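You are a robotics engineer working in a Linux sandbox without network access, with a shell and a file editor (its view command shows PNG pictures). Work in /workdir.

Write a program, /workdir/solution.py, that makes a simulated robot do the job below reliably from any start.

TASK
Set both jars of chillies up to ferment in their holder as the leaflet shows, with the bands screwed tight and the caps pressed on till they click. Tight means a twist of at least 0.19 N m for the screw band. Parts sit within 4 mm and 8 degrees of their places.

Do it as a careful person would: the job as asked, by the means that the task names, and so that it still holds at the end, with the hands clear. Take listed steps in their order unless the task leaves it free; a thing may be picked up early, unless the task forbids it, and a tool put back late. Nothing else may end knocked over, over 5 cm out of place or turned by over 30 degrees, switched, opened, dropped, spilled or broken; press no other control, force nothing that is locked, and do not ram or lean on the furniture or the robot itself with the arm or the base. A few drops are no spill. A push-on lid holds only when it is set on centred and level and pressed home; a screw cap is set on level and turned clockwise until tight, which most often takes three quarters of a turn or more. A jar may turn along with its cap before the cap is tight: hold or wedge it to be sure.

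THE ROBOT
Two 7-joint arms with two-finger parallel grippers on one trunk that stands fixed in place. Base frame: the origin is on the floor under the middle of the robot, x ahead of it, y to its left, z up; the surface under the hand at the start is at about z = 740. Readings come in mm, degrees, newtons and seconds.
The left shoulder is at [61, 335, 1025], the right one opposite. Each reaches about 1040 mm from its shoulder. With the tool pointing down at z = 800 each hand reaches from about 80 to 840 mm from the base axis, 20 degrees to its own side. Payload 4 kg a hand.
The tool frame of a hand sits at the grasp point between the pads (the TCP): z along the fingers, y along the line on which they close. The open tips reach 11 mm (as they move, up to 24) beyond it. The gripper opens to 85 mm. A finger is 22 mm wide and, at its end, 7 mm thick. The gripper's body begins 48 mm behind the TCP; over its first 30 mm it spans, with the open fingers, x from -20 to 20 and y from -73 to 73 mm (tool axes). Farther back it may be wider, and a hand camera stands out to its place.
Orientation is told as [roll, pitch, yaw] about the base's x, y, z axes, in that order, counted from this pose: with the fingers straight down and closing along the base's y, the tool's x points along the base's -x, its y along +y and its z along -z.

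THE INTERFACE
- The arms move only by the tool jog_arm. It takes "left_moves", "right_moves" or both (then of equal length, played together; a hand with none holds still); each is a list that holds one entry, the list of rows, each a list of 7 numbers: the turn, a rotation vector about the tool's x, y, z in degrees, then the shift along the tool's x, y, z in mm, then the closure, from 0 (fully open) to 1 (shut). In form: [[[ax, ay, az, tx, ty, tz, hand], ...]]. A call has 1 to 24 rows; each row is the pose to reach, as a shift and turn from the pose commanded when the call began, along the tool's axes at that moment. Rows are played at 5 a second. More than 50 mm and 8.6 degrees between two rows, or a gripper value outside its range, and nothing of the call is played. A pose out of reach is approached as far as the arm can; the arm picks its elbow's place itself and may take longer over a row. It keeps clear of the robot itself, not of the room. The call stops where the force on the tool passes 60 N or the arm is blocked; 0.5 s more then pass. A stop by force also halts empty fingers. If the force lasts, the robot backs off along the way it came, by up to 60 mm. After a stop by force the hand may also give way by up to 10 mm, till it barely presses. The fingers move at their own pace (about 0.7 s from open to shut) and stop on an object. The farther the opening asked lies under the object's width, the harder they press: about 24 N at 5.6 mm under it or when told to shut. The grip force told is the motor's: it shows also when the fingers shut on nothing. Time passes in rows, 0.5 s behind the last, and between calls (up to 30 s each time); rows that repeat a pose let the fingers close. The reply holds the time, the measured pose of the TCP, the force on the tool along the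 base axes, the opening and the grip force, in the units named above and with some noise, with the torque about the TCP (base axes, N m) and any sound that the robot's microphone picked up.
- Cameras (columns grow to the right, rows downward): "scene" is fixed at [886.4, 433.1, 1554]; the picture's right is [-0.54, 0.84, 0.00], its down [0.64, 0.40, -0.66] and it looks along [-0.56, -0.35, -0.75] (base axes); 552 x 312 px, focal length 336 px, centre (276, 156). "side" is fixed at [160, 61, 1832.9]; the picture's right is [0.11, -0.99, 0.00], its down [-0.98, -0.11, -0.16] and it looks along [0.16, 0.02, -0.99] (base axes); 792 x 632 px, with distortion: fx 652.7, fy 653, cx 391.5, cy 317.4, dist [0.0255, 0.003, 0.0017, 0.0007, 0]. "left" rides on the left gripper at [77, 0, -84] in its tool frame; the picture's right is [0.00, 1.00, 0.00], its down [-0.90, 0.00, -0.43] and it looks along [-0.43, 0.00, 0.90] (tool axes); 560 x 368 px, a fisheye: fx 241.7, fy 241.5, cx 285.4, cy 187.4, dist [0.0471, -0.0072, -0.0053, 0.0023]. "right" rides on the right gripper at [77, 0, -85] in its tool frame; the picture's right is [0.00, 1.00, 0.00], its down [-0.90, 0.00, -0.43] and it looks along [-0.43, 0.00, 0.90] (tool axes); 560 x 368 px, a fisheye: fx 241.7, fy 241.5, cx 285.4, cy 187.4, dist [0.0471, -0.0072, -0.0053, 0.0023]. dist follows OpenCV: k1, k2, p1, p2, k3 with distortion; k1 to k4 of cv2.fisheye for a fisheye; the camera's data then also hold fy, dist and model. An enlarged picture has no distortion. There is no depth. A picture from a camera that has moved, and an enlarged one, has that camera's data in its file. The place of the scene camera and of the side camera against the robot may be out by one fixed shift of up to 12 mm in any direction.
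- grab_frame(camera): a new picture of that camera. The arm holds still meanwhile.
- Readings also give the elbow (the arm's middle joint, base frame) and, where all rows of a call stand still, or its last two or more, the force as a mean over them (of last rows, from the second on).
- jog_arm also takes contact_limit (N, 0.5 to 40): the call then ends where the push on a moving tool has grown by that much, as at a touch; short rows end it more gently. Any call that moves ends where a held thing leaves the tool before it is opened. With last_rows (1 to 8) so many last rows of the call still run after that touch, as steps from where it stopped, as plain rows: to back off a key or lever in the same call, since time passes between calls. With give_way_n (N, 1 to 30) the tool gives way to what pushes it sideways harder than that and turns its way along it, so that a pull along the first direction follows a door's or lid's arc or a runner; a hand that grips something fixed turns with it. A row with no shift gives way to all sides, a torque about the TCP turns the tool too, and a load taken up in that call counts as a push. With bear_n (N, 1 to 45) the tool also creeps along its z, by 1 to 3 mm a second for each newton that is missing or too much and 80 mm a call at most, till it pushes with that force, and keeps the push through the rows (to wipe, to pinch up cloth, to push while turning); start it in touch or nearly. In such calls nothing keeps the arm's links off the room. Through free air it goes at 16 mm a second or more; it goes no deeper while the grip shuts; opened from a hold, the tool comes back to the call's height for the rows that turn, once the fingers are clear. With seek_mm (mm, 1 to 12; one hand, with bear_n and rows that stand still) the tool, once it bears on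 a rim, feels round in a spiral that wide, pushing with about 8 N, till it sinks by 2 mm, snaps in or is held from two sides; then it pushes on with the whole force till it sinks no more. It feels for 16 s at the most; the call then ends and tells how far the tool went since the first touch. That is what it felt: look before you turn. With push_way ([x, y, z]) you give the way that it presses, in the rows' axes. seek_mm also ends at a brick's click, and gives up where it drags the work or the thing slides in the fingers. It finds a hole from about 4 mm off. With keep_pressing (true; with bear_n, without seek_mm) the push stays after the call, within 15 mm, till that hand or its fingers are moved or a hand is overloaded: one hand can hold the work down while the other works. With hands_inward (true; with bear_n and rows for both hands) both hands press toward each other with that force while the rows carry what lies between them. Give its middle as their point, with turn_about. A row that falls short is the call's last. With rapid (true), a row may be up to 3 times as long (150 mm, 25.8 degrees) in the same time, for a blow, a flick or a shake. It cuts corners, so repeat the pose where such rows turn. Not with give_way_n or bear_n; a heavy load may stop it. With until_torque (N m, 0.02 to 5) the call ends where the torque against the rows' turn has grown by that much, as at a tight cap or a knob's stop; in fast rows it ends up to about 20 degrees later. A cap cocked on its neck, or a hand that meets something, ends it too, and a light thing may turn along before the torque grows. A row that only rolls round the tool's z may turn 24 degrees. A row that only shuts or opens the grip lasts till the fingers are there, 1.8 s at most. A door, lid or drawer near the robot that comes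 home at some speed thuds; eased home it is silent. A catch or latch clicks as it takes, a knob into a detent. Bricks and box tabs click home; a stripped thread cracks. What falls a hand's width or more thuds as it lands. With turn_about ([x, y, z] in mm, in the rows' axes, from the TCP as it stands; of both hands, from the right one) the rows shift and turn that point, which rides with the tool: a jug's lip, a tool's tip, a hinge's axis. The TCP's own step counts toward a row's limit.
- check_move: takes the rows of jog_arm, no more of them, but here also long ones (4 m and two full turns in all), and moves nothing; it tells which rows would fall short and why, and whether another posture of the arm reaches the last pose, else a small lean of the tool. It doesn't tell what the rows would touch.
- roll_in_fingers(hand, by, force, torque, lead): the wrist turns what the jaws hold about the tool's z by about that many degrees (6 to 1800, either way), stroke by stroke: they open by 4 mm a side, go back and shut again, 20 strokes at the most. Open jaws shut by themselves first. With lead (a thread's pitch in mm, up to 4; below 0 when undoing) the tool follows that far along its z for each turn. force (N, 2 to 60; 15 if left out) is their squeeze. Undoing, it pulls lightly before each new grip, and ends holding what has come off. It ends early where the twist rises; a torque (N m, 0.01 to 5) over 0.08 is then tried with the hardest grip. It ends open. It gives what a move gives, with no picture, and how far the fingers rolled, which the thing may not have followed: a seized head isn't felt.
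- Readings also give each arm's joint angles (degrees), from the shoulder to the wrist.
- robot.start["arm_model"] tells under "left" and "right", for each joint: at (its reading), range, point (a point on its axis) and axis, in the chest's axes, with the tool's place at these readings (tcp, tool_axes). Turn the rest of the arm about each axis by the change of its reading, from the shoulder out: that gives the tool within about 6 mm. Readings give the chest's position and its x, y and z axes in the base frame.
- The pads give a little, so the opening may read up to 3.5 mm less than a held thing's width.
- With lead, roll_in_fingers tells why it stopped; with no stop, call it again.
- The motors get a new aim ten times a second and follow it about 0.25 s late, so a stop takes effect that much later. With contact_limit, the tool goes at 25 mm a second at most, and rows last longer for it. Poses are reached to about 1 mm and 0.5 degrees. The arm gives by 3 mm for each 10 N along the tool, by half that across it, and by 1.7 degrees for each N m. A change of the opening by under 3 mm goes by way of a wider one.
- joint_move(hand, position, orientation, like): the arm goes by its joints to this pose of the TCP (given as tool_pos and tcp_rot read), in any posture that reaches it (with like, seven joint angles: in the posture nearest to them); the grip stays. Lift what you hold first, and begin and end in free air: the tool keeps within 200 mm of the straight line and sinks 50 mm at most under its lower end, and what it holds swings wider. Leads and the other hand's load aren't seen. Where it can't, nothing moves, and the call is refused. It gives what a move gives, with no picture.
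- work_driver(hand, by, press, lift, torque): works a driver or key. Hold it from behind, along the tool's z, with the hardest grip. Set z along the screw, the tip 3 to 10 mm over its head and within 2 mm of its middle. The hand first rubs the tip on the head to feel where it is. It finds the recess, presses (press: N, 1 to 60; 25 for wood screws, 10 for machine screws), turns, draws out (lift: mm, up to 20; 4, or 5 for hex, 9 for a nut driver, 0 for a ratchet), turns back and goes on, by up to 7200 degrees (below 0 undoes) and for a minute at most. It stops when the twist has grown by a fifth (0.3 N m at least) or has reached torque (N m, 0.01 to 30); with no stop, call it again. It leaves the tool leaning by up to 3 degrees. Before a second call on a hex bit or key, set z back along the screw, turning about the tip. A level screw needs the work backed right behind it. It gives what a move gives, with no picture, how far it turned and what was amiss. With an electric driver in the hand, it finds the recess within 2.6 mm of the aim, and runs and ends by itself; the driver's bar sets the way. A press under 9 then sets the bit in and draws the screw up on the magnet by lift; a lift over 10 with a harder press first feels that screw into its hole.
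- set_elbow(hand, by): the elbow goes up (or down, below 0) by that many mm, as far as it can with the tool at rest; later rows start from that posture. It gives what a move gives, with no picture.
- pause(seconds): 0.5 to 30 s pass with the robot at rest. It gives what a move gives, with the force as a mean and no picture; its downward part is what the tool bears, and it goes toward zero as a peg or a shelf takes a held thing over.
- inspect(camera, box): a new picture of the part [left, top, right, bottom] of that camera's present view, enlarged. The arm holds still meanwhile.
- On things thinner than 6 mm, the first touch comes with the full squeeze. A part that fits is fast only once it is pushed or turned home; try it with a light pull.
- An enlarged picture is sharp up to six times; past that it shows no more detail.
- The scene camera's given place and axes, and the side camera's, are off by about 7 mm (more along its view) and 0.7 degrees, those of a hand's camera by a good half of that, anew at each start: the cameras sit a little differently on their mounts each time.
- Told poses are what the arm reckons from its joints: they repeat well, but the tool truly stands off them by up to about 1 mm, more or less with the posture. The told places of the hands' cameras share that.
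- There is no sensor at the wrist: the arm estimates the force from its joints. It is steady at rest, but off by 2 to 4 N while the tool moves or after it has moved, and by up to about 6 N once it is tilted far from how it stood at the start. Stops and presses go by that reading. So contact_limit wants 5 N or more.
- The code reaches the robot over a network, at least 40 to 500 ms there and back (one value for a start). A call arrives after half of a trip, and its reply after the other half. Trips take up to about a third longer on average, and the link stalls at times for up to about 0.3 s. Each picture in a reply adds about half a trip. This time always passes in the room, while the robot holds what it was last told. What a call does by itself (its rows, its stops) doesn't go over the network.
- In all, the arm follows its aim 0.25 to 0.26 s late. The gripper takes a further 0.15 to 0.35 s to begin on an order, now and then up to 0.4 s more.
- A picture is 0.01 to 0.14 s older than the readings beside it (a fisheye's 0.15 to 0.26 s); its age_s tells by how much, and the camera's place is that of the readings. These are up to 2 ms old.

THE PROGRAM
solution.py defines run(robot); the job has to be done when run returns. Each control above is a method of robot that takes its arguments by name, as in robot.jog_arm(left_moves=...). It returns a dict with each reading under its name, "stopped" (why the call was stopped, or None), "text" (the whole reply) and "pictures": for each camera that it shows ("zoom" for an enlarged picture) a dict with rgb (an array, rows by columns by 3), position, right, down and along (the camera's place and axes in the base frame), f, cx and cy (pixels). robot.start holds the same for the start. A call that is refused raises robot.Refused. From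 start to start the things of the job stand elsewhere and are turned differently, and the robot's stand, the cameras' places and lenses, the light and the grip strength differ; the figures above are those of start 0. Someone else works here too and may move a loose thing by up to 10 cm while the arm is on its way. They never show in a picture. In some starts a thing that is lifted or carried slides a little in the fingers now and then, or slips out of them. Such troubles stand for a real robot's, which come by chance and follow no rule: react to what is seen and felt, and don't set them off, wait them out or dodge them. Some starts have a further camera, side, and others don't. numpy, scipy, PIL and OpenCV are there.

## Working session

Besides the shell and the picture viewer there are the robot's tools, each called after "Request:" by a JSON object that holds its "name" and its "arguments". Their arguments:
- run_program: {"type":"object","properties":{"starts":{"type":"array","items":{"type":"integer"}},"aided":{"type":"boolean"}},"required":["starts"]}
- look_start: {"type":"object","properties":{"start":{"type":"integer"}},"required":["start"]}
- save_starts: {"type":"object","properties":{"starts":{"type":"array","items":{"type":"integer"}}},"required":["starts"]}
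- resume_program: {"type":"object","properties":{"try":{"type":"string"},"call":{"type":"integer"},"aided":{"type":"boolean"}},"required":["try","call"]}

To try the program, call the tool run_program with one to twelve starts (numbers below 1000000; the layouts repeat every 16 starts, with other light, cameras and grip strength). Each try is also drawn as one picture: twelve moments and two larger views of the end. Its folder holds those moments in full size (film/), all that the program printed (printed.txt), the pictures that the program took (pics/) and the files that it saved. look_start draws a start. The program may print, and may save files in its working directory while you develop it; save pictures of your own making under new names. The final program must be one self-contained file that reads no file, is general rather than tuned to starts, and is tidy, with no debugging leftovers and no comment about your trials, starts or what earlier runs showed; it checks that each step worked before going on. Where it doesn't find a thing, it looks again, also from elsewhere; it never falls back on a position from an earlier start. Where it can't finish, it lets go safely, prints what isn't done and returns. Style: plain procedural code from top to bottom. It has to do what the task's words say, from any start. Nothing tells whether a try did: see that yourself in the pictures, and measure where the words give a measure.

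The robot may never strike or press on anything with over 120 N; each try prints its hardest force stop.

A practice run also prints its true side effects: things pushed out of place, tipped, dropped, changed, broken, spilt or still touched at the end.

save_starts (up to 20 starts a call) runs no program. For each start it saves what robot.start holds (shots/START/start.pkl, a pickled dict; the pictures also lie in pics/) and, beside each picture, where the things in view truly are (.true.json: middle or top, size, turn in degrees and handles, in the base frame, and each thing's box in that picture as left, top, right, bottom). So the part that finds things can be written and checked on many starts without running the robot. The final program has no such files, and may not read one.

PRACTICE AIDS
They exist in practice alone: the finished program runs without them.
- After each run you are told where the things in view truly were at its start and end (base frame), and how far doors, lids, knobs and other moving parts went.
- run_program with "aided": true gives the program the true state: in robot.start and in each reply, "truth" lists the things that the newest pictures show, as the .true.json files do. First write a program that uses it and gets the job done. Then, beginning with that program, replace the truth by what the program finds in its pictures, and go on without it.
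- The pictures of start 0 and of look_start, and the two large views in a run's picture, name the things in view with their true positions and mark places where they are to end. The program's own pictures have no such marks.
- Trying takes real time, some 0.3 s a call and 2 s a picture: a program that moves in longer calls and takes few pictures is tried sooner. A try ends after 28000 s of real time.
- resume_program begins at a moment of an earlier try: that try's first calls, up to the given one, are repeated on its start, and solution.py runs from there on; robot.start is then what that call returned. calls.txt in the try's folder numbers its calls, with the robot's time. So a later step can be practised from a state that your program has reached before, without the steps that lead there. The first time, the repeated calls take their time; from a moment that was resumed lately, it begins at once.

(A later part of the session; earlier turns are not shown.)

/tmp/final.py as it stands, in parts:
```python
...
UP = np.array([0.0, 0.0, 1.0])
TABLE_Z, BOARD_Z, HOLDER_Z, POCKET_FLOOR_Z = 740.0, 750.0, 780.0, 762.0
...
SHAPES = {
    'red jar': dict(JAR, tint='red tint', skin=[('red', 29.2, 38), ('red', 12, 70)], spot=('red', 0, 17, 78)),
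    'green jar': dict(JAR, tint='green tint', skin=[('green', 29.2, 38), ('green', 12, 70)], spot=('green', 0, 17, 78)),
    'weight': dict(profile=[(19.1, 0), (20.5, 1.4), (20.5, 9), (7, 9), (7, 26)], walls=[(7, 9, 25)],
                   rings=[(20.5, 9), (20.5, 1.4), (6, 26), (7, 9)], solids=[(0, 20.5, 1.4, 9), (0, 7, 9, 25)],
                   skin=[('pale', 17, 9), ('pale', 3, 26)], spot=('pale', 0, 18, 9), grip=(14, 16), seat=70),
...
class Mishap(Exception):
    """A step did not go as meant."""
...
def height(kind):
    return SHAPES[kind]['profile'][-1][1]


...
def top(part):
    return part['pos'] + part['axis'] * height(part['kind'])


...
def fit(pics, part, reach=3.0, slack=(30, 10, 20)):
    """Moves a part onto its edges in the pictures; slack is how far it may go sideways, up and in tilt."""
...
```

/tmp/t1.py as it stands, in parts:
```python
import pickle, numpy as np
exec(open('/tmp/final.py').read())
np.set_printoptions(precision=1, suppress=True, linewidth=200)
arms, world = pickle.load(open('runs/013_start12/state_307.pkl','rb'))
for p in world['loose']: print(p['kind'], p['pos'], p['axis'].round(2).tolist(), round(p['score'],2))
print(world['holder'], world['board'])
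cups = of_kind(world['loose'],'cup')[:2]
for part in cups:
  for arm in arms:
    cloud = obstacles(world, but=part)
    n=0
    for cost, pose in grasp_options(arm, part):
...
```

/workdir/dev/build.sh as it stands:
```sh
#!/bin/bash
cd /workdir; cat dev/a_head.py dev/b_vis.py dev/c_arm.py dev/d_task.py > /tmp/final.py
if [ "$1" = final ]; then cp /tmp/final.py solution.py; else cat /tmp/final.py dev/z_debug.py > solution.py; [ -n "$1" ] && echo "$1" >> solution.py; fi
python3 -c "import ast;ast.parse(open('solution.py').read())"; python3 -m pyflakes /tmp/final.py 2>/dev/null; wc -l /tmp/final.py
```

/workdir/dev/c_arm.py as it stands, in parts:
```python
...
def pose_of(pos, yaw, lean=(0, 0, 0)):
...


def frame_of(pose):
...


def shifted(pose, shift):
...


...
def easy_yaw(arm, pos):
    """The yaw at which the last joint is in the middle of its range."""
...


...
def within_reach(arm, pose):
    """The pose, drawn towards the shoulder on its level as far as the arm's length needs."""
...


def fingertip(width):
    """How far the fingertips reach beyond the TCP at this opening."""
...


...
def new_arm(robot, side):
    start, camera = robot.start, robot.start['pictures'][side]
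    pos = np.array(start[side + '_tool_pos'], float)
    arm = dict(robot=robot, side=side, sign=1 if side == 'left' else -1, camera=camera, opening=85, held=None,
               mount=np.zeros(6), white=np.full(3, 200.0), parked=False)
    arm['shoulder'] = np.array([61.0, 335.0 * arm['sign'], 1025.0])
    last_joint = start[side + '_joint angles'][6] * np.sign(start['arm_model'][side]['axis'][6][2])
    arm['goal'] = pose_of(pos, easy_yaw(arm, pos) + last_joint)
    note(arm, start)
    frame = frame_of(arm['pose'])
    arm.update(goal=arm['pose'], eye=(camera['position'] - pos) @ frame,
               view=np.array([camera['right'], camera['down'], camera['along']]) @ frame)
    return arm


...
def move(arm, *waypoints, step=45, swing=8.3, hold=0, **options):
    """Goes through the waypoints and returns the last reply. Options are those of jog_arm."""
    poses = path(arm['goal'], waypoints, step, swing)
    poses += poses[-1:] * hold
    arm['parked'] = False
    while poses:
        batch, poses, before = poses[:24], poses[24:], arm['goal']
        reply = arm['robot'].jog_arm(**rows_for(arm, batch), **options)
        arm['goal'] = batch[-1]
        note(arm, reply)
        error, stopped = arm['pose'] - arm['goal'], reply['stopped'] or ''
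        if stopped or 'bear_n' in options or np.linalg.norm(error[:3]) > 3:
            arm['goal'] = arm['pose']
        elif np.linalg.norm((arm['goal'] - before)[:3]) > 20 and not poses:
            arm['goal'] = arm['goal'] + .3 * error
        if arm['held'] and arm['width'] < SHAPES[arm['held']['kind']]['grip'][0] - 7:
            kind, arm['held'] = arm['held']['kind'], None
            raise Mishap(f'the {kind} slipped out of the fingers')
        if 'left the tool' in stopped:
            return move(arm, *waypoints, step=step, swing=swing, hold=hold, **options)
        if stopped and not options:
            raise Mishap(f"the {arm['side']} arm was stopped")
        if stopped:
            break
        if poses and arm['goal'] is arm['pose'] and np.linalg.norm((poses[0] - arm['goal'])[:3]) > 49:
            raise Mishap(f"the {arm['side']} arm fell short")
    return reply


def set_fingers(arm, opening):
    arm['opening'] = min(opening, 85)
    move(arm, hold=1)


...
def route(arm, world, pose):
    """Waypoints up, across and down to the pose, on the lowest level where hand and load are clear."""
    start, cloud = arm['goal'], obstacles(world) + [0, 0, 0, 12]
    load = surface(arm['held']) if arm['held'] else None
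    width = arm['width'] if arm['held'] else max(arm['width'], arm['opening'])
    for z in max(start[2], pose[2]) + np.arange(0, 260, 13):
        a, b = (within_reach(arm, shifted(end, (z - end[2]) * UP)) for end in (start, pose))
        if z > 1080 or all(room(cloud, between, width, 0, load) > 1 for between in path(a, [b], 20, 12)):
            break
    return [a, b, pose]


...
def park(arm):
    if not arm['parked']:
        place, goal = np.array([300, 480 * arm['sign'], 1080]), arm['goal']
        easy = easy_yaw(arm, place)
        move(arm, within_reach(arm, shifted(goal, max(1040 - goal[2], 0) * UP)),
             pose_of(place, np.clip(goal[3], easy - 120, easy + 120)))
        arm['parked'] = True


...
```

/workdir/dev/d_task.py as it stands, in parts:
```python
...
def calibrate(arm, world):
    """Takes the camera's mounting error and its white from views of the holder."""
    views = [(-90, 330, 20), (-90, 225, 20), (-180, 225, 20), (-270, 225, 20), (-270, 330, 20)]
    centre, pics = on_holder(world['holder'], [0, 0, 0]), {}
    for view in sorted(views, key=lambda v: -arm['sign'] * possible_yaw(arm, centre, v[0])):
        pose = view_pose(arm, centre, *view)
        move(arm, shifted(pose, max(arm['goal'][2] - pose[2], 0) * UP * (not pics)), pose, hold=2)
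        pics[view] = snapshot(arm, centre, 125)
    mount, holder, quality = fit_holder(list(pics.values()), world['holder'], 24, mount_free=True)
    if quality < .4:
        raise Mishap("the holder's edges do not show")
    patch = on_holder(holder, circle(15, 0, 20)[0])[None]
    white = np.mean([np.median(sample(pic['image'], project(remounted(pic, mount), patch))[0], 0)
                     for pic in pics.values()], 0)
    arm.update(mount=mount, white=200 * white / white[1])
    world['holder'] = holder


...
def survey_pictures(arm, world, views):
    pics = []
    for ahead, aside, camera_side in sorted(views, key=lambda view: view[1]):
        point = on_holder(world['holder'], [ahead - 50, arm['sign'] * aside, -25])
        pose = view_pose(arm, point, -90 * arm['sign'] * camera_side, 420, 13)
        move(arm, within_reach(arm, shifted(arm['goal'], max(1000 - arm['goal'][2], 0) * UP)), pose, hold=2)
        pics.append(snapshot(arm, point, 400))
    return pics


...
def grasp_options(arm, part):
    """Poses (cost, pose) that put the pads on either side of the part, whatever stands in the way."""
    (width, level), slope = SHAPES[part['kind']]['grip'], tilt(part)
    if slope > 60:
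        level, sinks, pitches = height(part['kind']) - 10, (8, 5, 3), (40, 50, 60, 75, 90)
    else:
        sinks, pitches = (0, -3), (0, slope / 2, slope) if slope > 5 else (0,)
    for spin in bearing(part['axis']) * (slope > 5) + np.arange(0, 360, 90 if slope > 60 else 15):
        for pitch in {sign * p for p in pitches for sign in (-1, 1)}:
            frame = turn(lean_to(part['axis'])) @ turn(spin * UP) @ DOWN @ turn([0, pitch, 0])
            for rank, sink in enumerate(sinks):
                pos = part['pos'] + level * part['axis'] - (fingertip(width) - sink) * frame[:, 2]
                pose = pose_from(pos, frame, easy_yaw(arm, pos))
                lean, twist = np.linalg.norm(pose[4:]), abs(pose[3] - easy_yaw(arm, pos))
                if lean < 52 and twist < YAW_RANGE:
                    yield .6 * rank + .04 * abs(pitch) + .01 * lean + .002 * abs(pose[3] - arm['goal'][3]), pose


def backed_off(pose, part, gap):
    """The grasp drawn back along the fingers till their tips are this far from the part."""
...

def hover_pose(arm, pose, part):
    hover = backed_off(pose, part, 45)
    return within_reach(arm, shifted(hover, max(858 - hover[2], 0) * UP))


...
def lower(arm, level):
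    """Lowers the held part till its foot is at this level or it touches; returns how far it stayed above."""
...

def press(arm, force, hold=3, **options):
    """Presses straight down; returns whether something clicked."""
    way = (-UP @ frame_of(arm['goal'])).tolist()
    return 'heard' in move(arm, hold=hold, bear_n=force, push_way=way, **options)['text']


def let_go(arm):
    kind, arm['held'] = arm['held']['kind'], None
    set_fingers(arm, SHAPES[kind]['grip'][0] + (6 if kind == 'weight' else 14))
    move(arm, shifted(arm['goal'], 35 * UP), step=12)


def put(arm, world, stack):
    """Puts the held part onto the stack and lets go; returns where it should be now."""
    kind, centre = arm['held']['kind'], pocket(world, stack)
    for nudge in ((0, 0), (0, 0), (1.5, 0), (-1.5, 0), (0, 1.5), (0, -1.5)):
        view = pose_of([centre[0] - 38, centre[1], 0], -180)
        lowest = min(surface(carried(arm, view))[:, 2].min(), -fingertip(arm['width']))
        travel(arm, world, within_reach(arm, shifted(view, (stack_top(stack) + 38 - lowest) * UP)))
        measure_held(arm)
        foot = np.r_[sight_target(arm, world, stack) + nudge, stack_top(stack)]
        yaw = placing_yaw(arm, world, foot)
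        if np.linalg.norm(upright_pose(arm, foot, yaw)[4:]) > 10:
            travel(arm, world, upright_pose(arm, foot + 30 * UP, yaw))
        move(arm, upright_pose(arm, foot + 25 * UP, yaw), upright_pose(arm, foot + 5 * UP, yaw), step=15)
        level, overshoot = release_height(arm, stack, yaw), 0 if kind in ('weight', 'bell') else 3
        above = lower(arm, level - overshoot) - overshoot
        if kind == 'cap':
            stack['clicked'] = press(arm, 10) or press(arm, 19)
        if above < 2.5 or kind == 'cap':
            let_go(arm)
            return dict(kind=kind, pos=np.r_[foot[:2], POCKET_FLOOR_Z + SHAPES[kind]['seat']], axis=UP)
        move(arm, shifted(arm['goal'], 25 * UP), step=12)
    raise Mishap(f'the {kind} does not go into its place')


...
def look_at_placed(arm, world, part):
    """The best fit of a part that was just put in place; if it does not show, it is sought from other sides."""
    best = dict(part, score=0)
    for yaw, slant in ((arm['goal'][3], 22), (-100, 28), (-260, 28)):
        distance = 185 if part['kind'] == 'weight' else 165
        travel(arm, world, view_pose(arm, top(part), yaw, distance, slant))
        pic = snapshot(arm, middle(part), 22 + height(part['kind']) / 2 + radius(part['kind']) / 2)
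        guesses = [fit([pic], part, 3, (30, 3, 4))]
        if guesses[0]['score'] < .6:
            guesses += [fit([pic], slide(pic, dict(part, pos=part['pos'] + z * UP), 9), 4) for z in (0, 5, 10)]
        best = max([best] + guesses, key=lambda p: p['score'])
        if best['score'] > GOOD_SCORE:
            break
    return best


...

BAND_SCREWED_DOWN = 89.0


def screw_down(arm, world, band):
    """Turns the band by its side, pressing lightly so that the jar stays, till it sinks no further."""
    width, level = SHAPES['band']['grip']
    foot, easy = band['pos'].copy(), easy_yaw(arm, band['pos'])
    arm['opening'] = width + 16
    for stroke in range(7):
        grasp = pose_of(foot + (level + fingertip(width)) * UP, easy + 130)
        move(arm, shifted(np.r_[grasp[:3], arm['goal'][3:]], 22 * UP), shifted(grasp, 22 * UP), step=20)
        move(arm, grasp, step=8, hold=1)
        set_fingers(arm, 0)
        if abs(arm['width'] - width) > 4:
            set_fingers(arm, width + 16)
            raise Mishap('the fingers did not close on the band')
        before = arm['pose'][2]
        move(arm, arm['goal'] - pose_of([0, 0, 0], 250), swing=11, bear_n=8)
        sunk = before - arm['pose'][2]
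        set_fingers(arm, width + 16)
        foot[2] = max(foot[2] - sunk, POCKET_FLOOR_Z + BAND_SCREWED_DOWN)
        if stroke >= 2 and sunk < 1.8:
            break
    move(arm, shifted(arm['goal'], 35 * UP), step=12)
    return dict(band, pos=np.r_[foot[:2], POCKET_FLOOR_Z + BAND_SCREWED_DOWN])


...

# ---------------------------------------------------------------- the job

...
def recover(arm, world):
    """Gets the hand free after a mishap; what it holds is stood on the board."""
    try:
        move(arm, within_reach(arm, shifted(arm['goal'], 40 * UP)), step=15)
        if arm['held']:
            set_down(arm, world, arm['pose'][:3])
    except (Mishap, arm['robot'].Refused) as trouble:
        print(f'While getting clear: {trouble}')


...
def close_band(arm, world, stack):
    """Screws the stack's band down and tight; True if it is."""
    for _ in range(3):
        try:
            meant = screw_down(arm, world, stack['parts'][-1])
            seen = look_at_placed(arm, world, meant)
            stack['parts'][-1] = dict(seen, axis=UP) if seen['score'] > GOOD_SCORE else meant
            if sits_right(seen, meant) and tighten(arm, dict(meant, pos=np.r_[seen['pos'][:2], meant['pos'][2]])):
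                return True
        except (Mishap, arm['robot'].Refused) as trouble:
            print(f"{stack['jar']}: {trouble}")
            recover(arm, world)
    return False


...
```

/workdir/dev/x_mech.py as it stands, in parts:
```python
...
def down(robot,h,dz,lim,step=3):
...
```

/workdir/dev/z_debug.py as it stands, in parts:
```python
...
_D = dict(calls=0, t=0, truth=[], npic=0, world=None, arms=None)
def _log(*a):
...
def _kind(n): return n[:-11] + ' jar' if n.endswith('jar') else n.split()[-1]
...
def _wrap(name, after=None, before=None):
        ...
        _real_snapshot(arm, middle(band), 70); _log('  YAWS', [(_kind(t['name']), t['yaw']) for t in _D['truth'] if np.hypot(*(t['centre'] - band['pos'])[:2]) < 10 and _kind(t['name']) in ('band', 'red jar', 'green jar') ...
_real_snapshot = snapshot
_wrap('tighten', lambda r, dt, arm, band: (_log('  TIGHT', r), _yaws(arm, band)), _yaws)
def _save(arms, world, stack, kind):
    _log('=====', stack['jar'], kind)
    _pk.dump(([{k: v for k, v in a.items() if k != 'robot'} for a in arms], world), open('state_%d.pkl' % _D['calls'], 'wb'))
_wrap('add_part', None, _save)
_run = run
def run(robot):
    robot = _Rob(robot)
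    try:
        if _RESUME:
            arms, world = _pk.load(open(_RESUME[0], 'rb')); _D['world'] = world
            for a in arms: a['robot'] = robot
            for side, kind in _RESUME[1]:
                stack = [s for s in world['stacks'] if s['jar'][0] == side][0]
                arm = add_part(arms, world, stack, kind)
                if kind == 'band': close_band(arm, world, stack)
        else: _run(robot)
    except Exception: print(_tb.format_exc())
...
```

View /workdir/runs/013_start12/film.png

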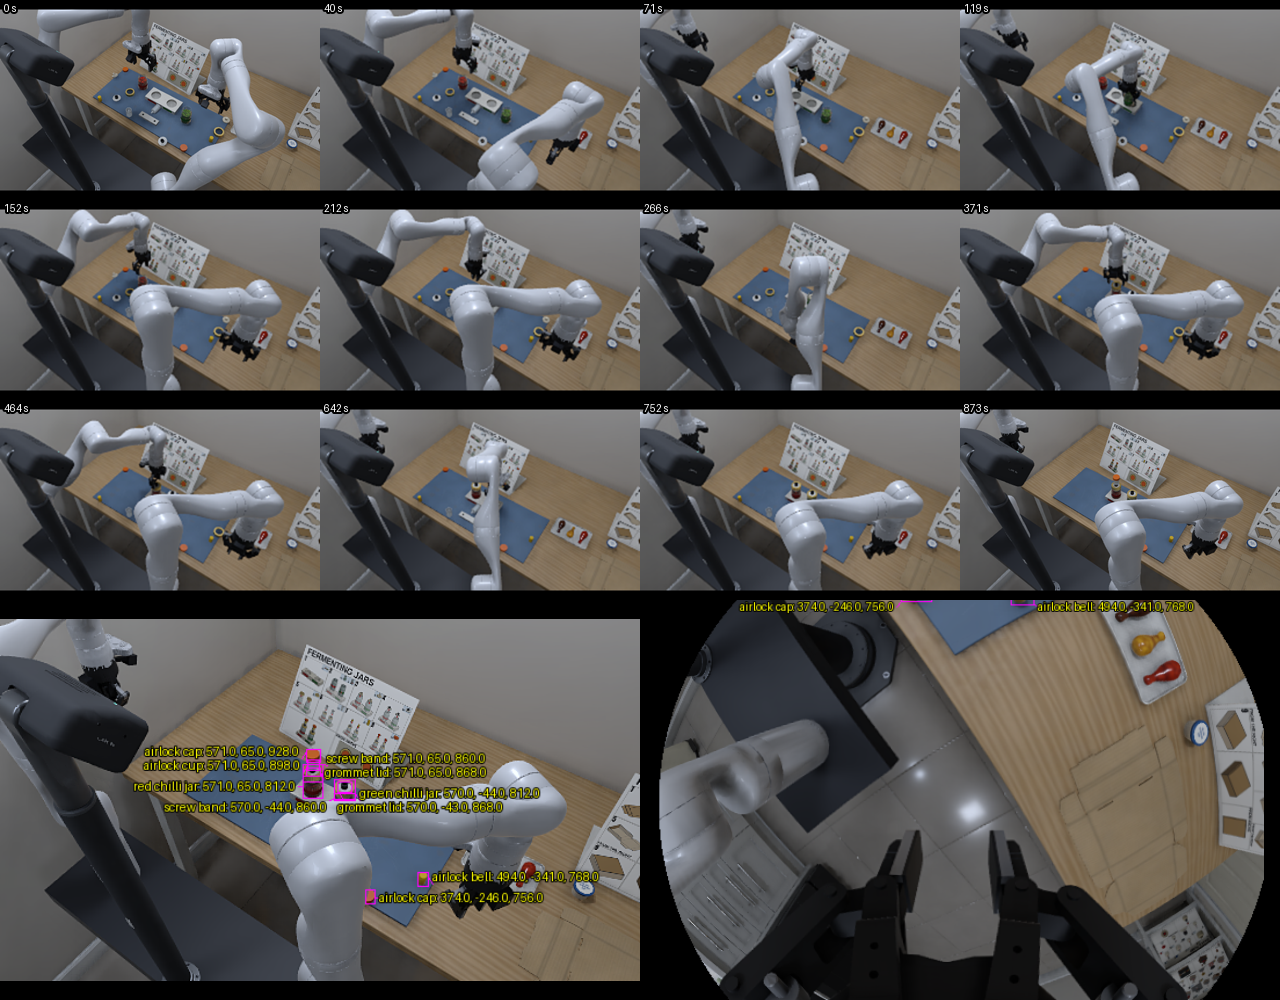

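```bash
cd /workdir && cp -r dev dev_013 && python3 - <<'EOF'
import re
def sub(f, a, b, n=1):
    s=open(f).read(); assert s.count(a)==n, (f, a, s.count(a)); open(f,'w').write(s.replace(a,b))
C='dev/c_arm.py'; T='dev/d_task.py'
sub(C, "mount=np.zeros(6), white=np.full(3, 200.0), parked=False)", "mount=np.zeros(6), white=np.full(3, 200.0), parked=False, adrift=False, clicked=False)")
sub(C, """        if stopped or 'bear_n' in options or np.linalg.norm(error[:3]) > 3:
            arm['goal'] = arm['pose']
        elif np.linalg.norm((arm['goal'] - before)[:3]) > 20 and not poses:
            arm['goal'] = arm['goal'] + .3 * error
""", """        arm['clicked'] |= 'snap' in reply['text']
        if stopped or 'bear_n' in options or np.linalg.norm(error[:3]) > 3:
            arm.update(goal=arm['pose'], adrift=True)
        elif np.linalg.norm((arm['goal'] - before)[:3]) > 20 and not poses:
            arm.update(goal=arm['goal'] + (1 if arm['adrift'] else .3) * error, adrift=False)
""")
sub(C, """def set_fingers(arm, opening):""", """def raised(arm, pose, level):
    \"\"\"The pose lifted to this level, if it is lower.\"\"\"
    return within_reach(arm, shifted(pose, max(level - pose[2], 0) * UP))


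def set_fingers(arm, opening):""")
sub(C, "a, b = (within_reach(arm, shifted(end, (z - end[2]) * UP)) for end in (start, pose))", "a, b = raised(arm, start, z), raised(arm, pose, z)")
sub(C, """        move(arm, within_reach(arm, shifted(goal, max(1040 - goal[2], 0) * UP)),
             pose_of(place, np.clip(goal[3], easy - 120, easy + 120)))""", """        move(arm, raised(arm, goal, 1040), pose_of(place, np.clip(goal[3], easy - 120, easy + 120)))""")
sub(T, "move(arm, shifted(pose, max(arm['goal'][2] - pose[2], 0) * UP * (not pics)), pose, hold=2)", "move(arm, pose if pics else raised(arm, pose, arm['goal'][2]), pose, hold=2)")
sub(T, "move(arm, within_reach(arm, shifted(arm['goal'], max(1000 - arm['goal'][2], 0) * UP)), pose, hold=2)", "move(arm, raised(arm, arm['goal'], 1000), pose, hold=2)")
sub(T, """    hover = backed_off(pose, part, 45)
    return within_reach(arm, shifted(hover, max(858 - hover[2], 0) * UP))""", """    return raised(arm, backed_off(pose, part, 45), 858)""")
sub(T, """        level, sinks, pitches = height(part['kind']) - 10, (8, 5, 3), (40, 50, 60, 75, 90)
    else:
        sinks, pitches = (0, -3), (0, slope / 2, slope) if slope > 5 else (0,)
""", """        holds = [(share * height(part['kind']), sink) for sink in (8, 4) for share in (.8, .62)]
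        pitches = (40, 50, 60, 75, 90)
    else:
        holds, pitches = [(level, 0), (level, -3)], (0, slope / 2, slope) if slope > 5 else (0,)
""")
sub(T, "for rank, sink in enumerate(sinks):", "for rank, (level, sink) in enumerate(holds):")
sub(T, """    \"\"\"Presses straight down; returns whether something clicked.\"\"\"
    way = (-UP @ frame_of(arm['goal'])).tolist()
    return 'heard' in move(arm, hold=hold, bear_n=force, push_way=way, **options)['text']
""", """    \"\"\"Presses straight down.\"\"\"
    move(arm, hold=hold, bear_n=force, push_way=(-UP @ frame_of(arm['goal'])).tolist())
""")
sub(T, "def press(arm, force, hold=3, **options):", "def press(arm, force, hold=3):")
sub(T, """        above = lower(arm, level - overshoot) - overshoot
        if kind == 'cap':
            stack['clicked'] = press(arm, 10) or press(arm, 19)
""", """        arm['clicked'] = False
        above = lower(arm, level - overshoot) - overshoot
        if kind == 'cap':
            stack['clicked'] = press_till_click(arm, (10, 19))
""")
sub(T, """def let_go(arm):""", """def press_till_click(arm, forces):
    for force in forces:
        press(arm, force)
        if arm['clicked']:
            return True
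    return False


def let_go(arm):""")
sub(T, "guesses = [fit([pic], part, 3, (30, 3, 4))]\n        if guesses[0]['score'] < .6:", "jar = 'jar' in part['kind']\n        guesses = [fit([pic], part, 3, (30, .1, .2) if jar else (30, 3, 4))]\n        if guesses[0]['score'] < .6 and not jar:")
s=open(T).read()
a=s.index("def screw_down("); b=s.index("# ---------------------------------------------------------------- the job")
s=s[:a]+'''def roll(arm, by, swing=15, **options):
    return move(arm, arm['goal'] + pose_of([0, 0, 0], by), swing=swing, **options)


def screw_down(arm, band, strokes):
    """Turns the band by its side, pressing lightly so that the jar stays until the band is down."""
    (width, level), seated = SHAPES['band']['grip'], POCKET_FLOOR_Z + BAND_SCREWED_DOWN
    yaw, arm['opening'] = easy_yaw(arm, band['pos']) + 130, width + 16
    for stroke in range(strokes):
        foot = np.r_[band['pos'][:2], max(band['pos'][2] - 3 * stroke, seated)]
        grasp = pose_of(foot + (level + fingertip(width)) * UP, yaw)
        move(arm, shifted(np.r_[grasp[:3], arm['goal'][3], 0, 0, 0], 25 * UP), step=20)
        roll(arm, yaw - arm['goal'][3])
        move(arm, grasp, step=8, hold=1)
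        set_fingers(arm, 0)
        if abs(arm['width'] - width) > 4:
            set_fingers(arm, width + 16)
            raise Mishap('the fingers did not close on the band')
        roll(arm, -250, swing=11, bear_n=8)
        set_fingers(arm, width + 16)
    move(arm, shifted(arm['goal'], 35 * UP), step=12)
    return dict(band, pos=np.r_[band['pos'][:2], seated])


def touch_top(arm, part, opening, yaw):
    """Sets the fingertips onto the top of a part."""
    arm['opening'] = opening
    pose = pose_of(top(part) + fingertip(opening) * UP, yaw)
    move(arm, shifted(np.r_[pose[:3], arm['goal'][3:]], 30 * UP), shifted(pose, 30 * UP), hold=2)
    move(arm, shifted(pose, 8 * UP), step=10)
    move(arm, shifted(pose, -4 * UP), step=3, contact_limit=6)


def lift_off(arm):
    press(arm, 3, hold=2)
    return move(arm, shifted(arm['goal'], 35 * UP), step=10)


def tighten(arm, band):
    """Turns the band by its top, pressing so hard that the jar is wedged on the pocket's floor; returns the twist."""
    twists, torque = [], arm['side'] + '_wrist_torque'
    for force in (32, 38):
        touch_top(arm, band, 36, easy_yaw(arm, band['pos']) + 15)
        press(arm, force)
        reply = roll(arm, -30, swing=4, bear_n=force, until_torque=TOO_TIGHT)
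        free = lift_off(arm)
        twists.append(TOO_TIGHT if 'torque' in (reply['stopped'] or '') else reply[torque][2] - free[torque][2])
    return np.mean(twists)


def press_home(arm, cap):
    arm['clicked'] = False
    touch_top(arm, cap, 10, arm['goal'][3])
    clicked = press_till_click(arm, (20, 32))
    lift_off(arm)
    return clicked


'''+s[b:]
s=s.replace("BAND_SCREWED_DOWN = 89.0\n","BAND_SCREWED_DOWN = 89.5\nTIGHT, TOO_TIGHT = .22, .8\n")
s=s.replace("""    for _ in range(3):
        try:
            meant = screw_down(arm, world, stack['parts'][-1])""","""    for strokes in (4, 2, 2):
        try:
            meant = screw_down(arm, stack['parts'][-1], strokes)""")
s=s.replace("tighten(arm, dict(meant, pos=np.r_[seen['pos'][:2], meant['pos'][2]])):","tighten(arm, dict(meant, pos=np.r_[seen['pos'][:2], meant['pos'][2]])) > TIGHT:")
s=s.replace("move(arm, within_reach(arm, shifted(arm['goal'], 40 * UP)), step=15)","move(arm, raised(arm, arm['goal'], min(arm['goal'][2] + 40, 1000)), step=15)")
open(T,'w').write(s)
sub('dev/z_debug.py', "_real_snapshot = snapshot\n", """_real_snapshot = snapshot
def _rl(r, dt, arm, by, **k):
    if 'bear_n' in k and _D['truth']:
        p = arm['pose'][:3] - 20 * UP
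        _real_snapshot(arm, p, 90); y = {_kind(t['name'])[-3:]: t['yaw'] for t in _D['truth'] if np.hypot(*(t['centre'] - p)[:2]) < 20}
        _log('  ROLL', k['bear_n'], y.get('jar'), y.get('and'), 'rel', (y.get('and', 0) - y.get('jar', 0)) % 360, 'Tz', r[arm['side'] + '_wrist_torque'][2], r['stopped'] or '')
_wrap('roll', _rl)
""")
sub('dev/z_debug.py', "for a in arms: a['robot'] = robot", "for a in arms: a['robot'] = robot; a.setdefault('adrift', True); a.setdefault('clicked', False)")
EOF
bash dev/build.sh; python3 /tmp/t1.py | grep -v "room -"
```

```text
1359 /tmp/final.py
cap [ 373.6 -249.6  749.8] [0.0, -0.0, 1.0] 1.0
cap [652.5 370.6 749.8] [0.0, 0.0, 1.0] 0.96
cup [370.2 108.8 749.7] [0.02, 0.01, 1.0] 0.95
bell [ 492.2 -341.3  749.4] [0.01, 0.0, 1.0] 0.93
cup [456.1  16.6 766.6] [1.0, -0.04, -0.05] 0.89
cup [ 717.8 -454.6  755.9] [-0.1, -0.99, 0.05] 0.79
cup [368.1 100.8 764.7] [-0.53, -0.85, -0.0] 0.76
cup [ 671.1 -403.4  755.6] [-0.87, -0.5, -0.03] 0.62
cup [ 622.8 -463.5  755.4] [0.01, -1.0, 0.02] 0.62
cup [ 658.7 -418.1  755.3] [1.0, -0.02, -0.0] 0.61
bell [363.5 329.2 749.8] [0.01, 0.0, 1.0] 0.5
cup [ 594.6 -431.9  756.1] [0.82, -0.57, -0.01] 0.34
cap [615.9 268.2 750. ] [0.0, 0.01, 1.0] 0.17
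[569.8   9.5   0.1] [[  -1.     0.  -362.3]
 [   0.    -1.   369.4]
 [   1.     0.   676.9]
 [  -0.     1.   386.6]]
left 4.59 [ 497.7   14.8  779.6 -362.4    0.1    2.9   -0. ] wrist 565 room 0.94 fix 9.02
left 5.79 [ 497.9   14.8  783.6 -362.4    0.1    2.9   -0. ] wrist 565 room 0.94 fix 9.02
right 4.47 [497.7  14.8 779.6  -2.4   0.1   2.9  -0. ] wrist 581 room 0.94 fix 9.02
right 5.67 [497.9  14.8 783.6  -2.4   0.1   2.9  -0. ] wrist 581 room 0.94 fix 9.02
```

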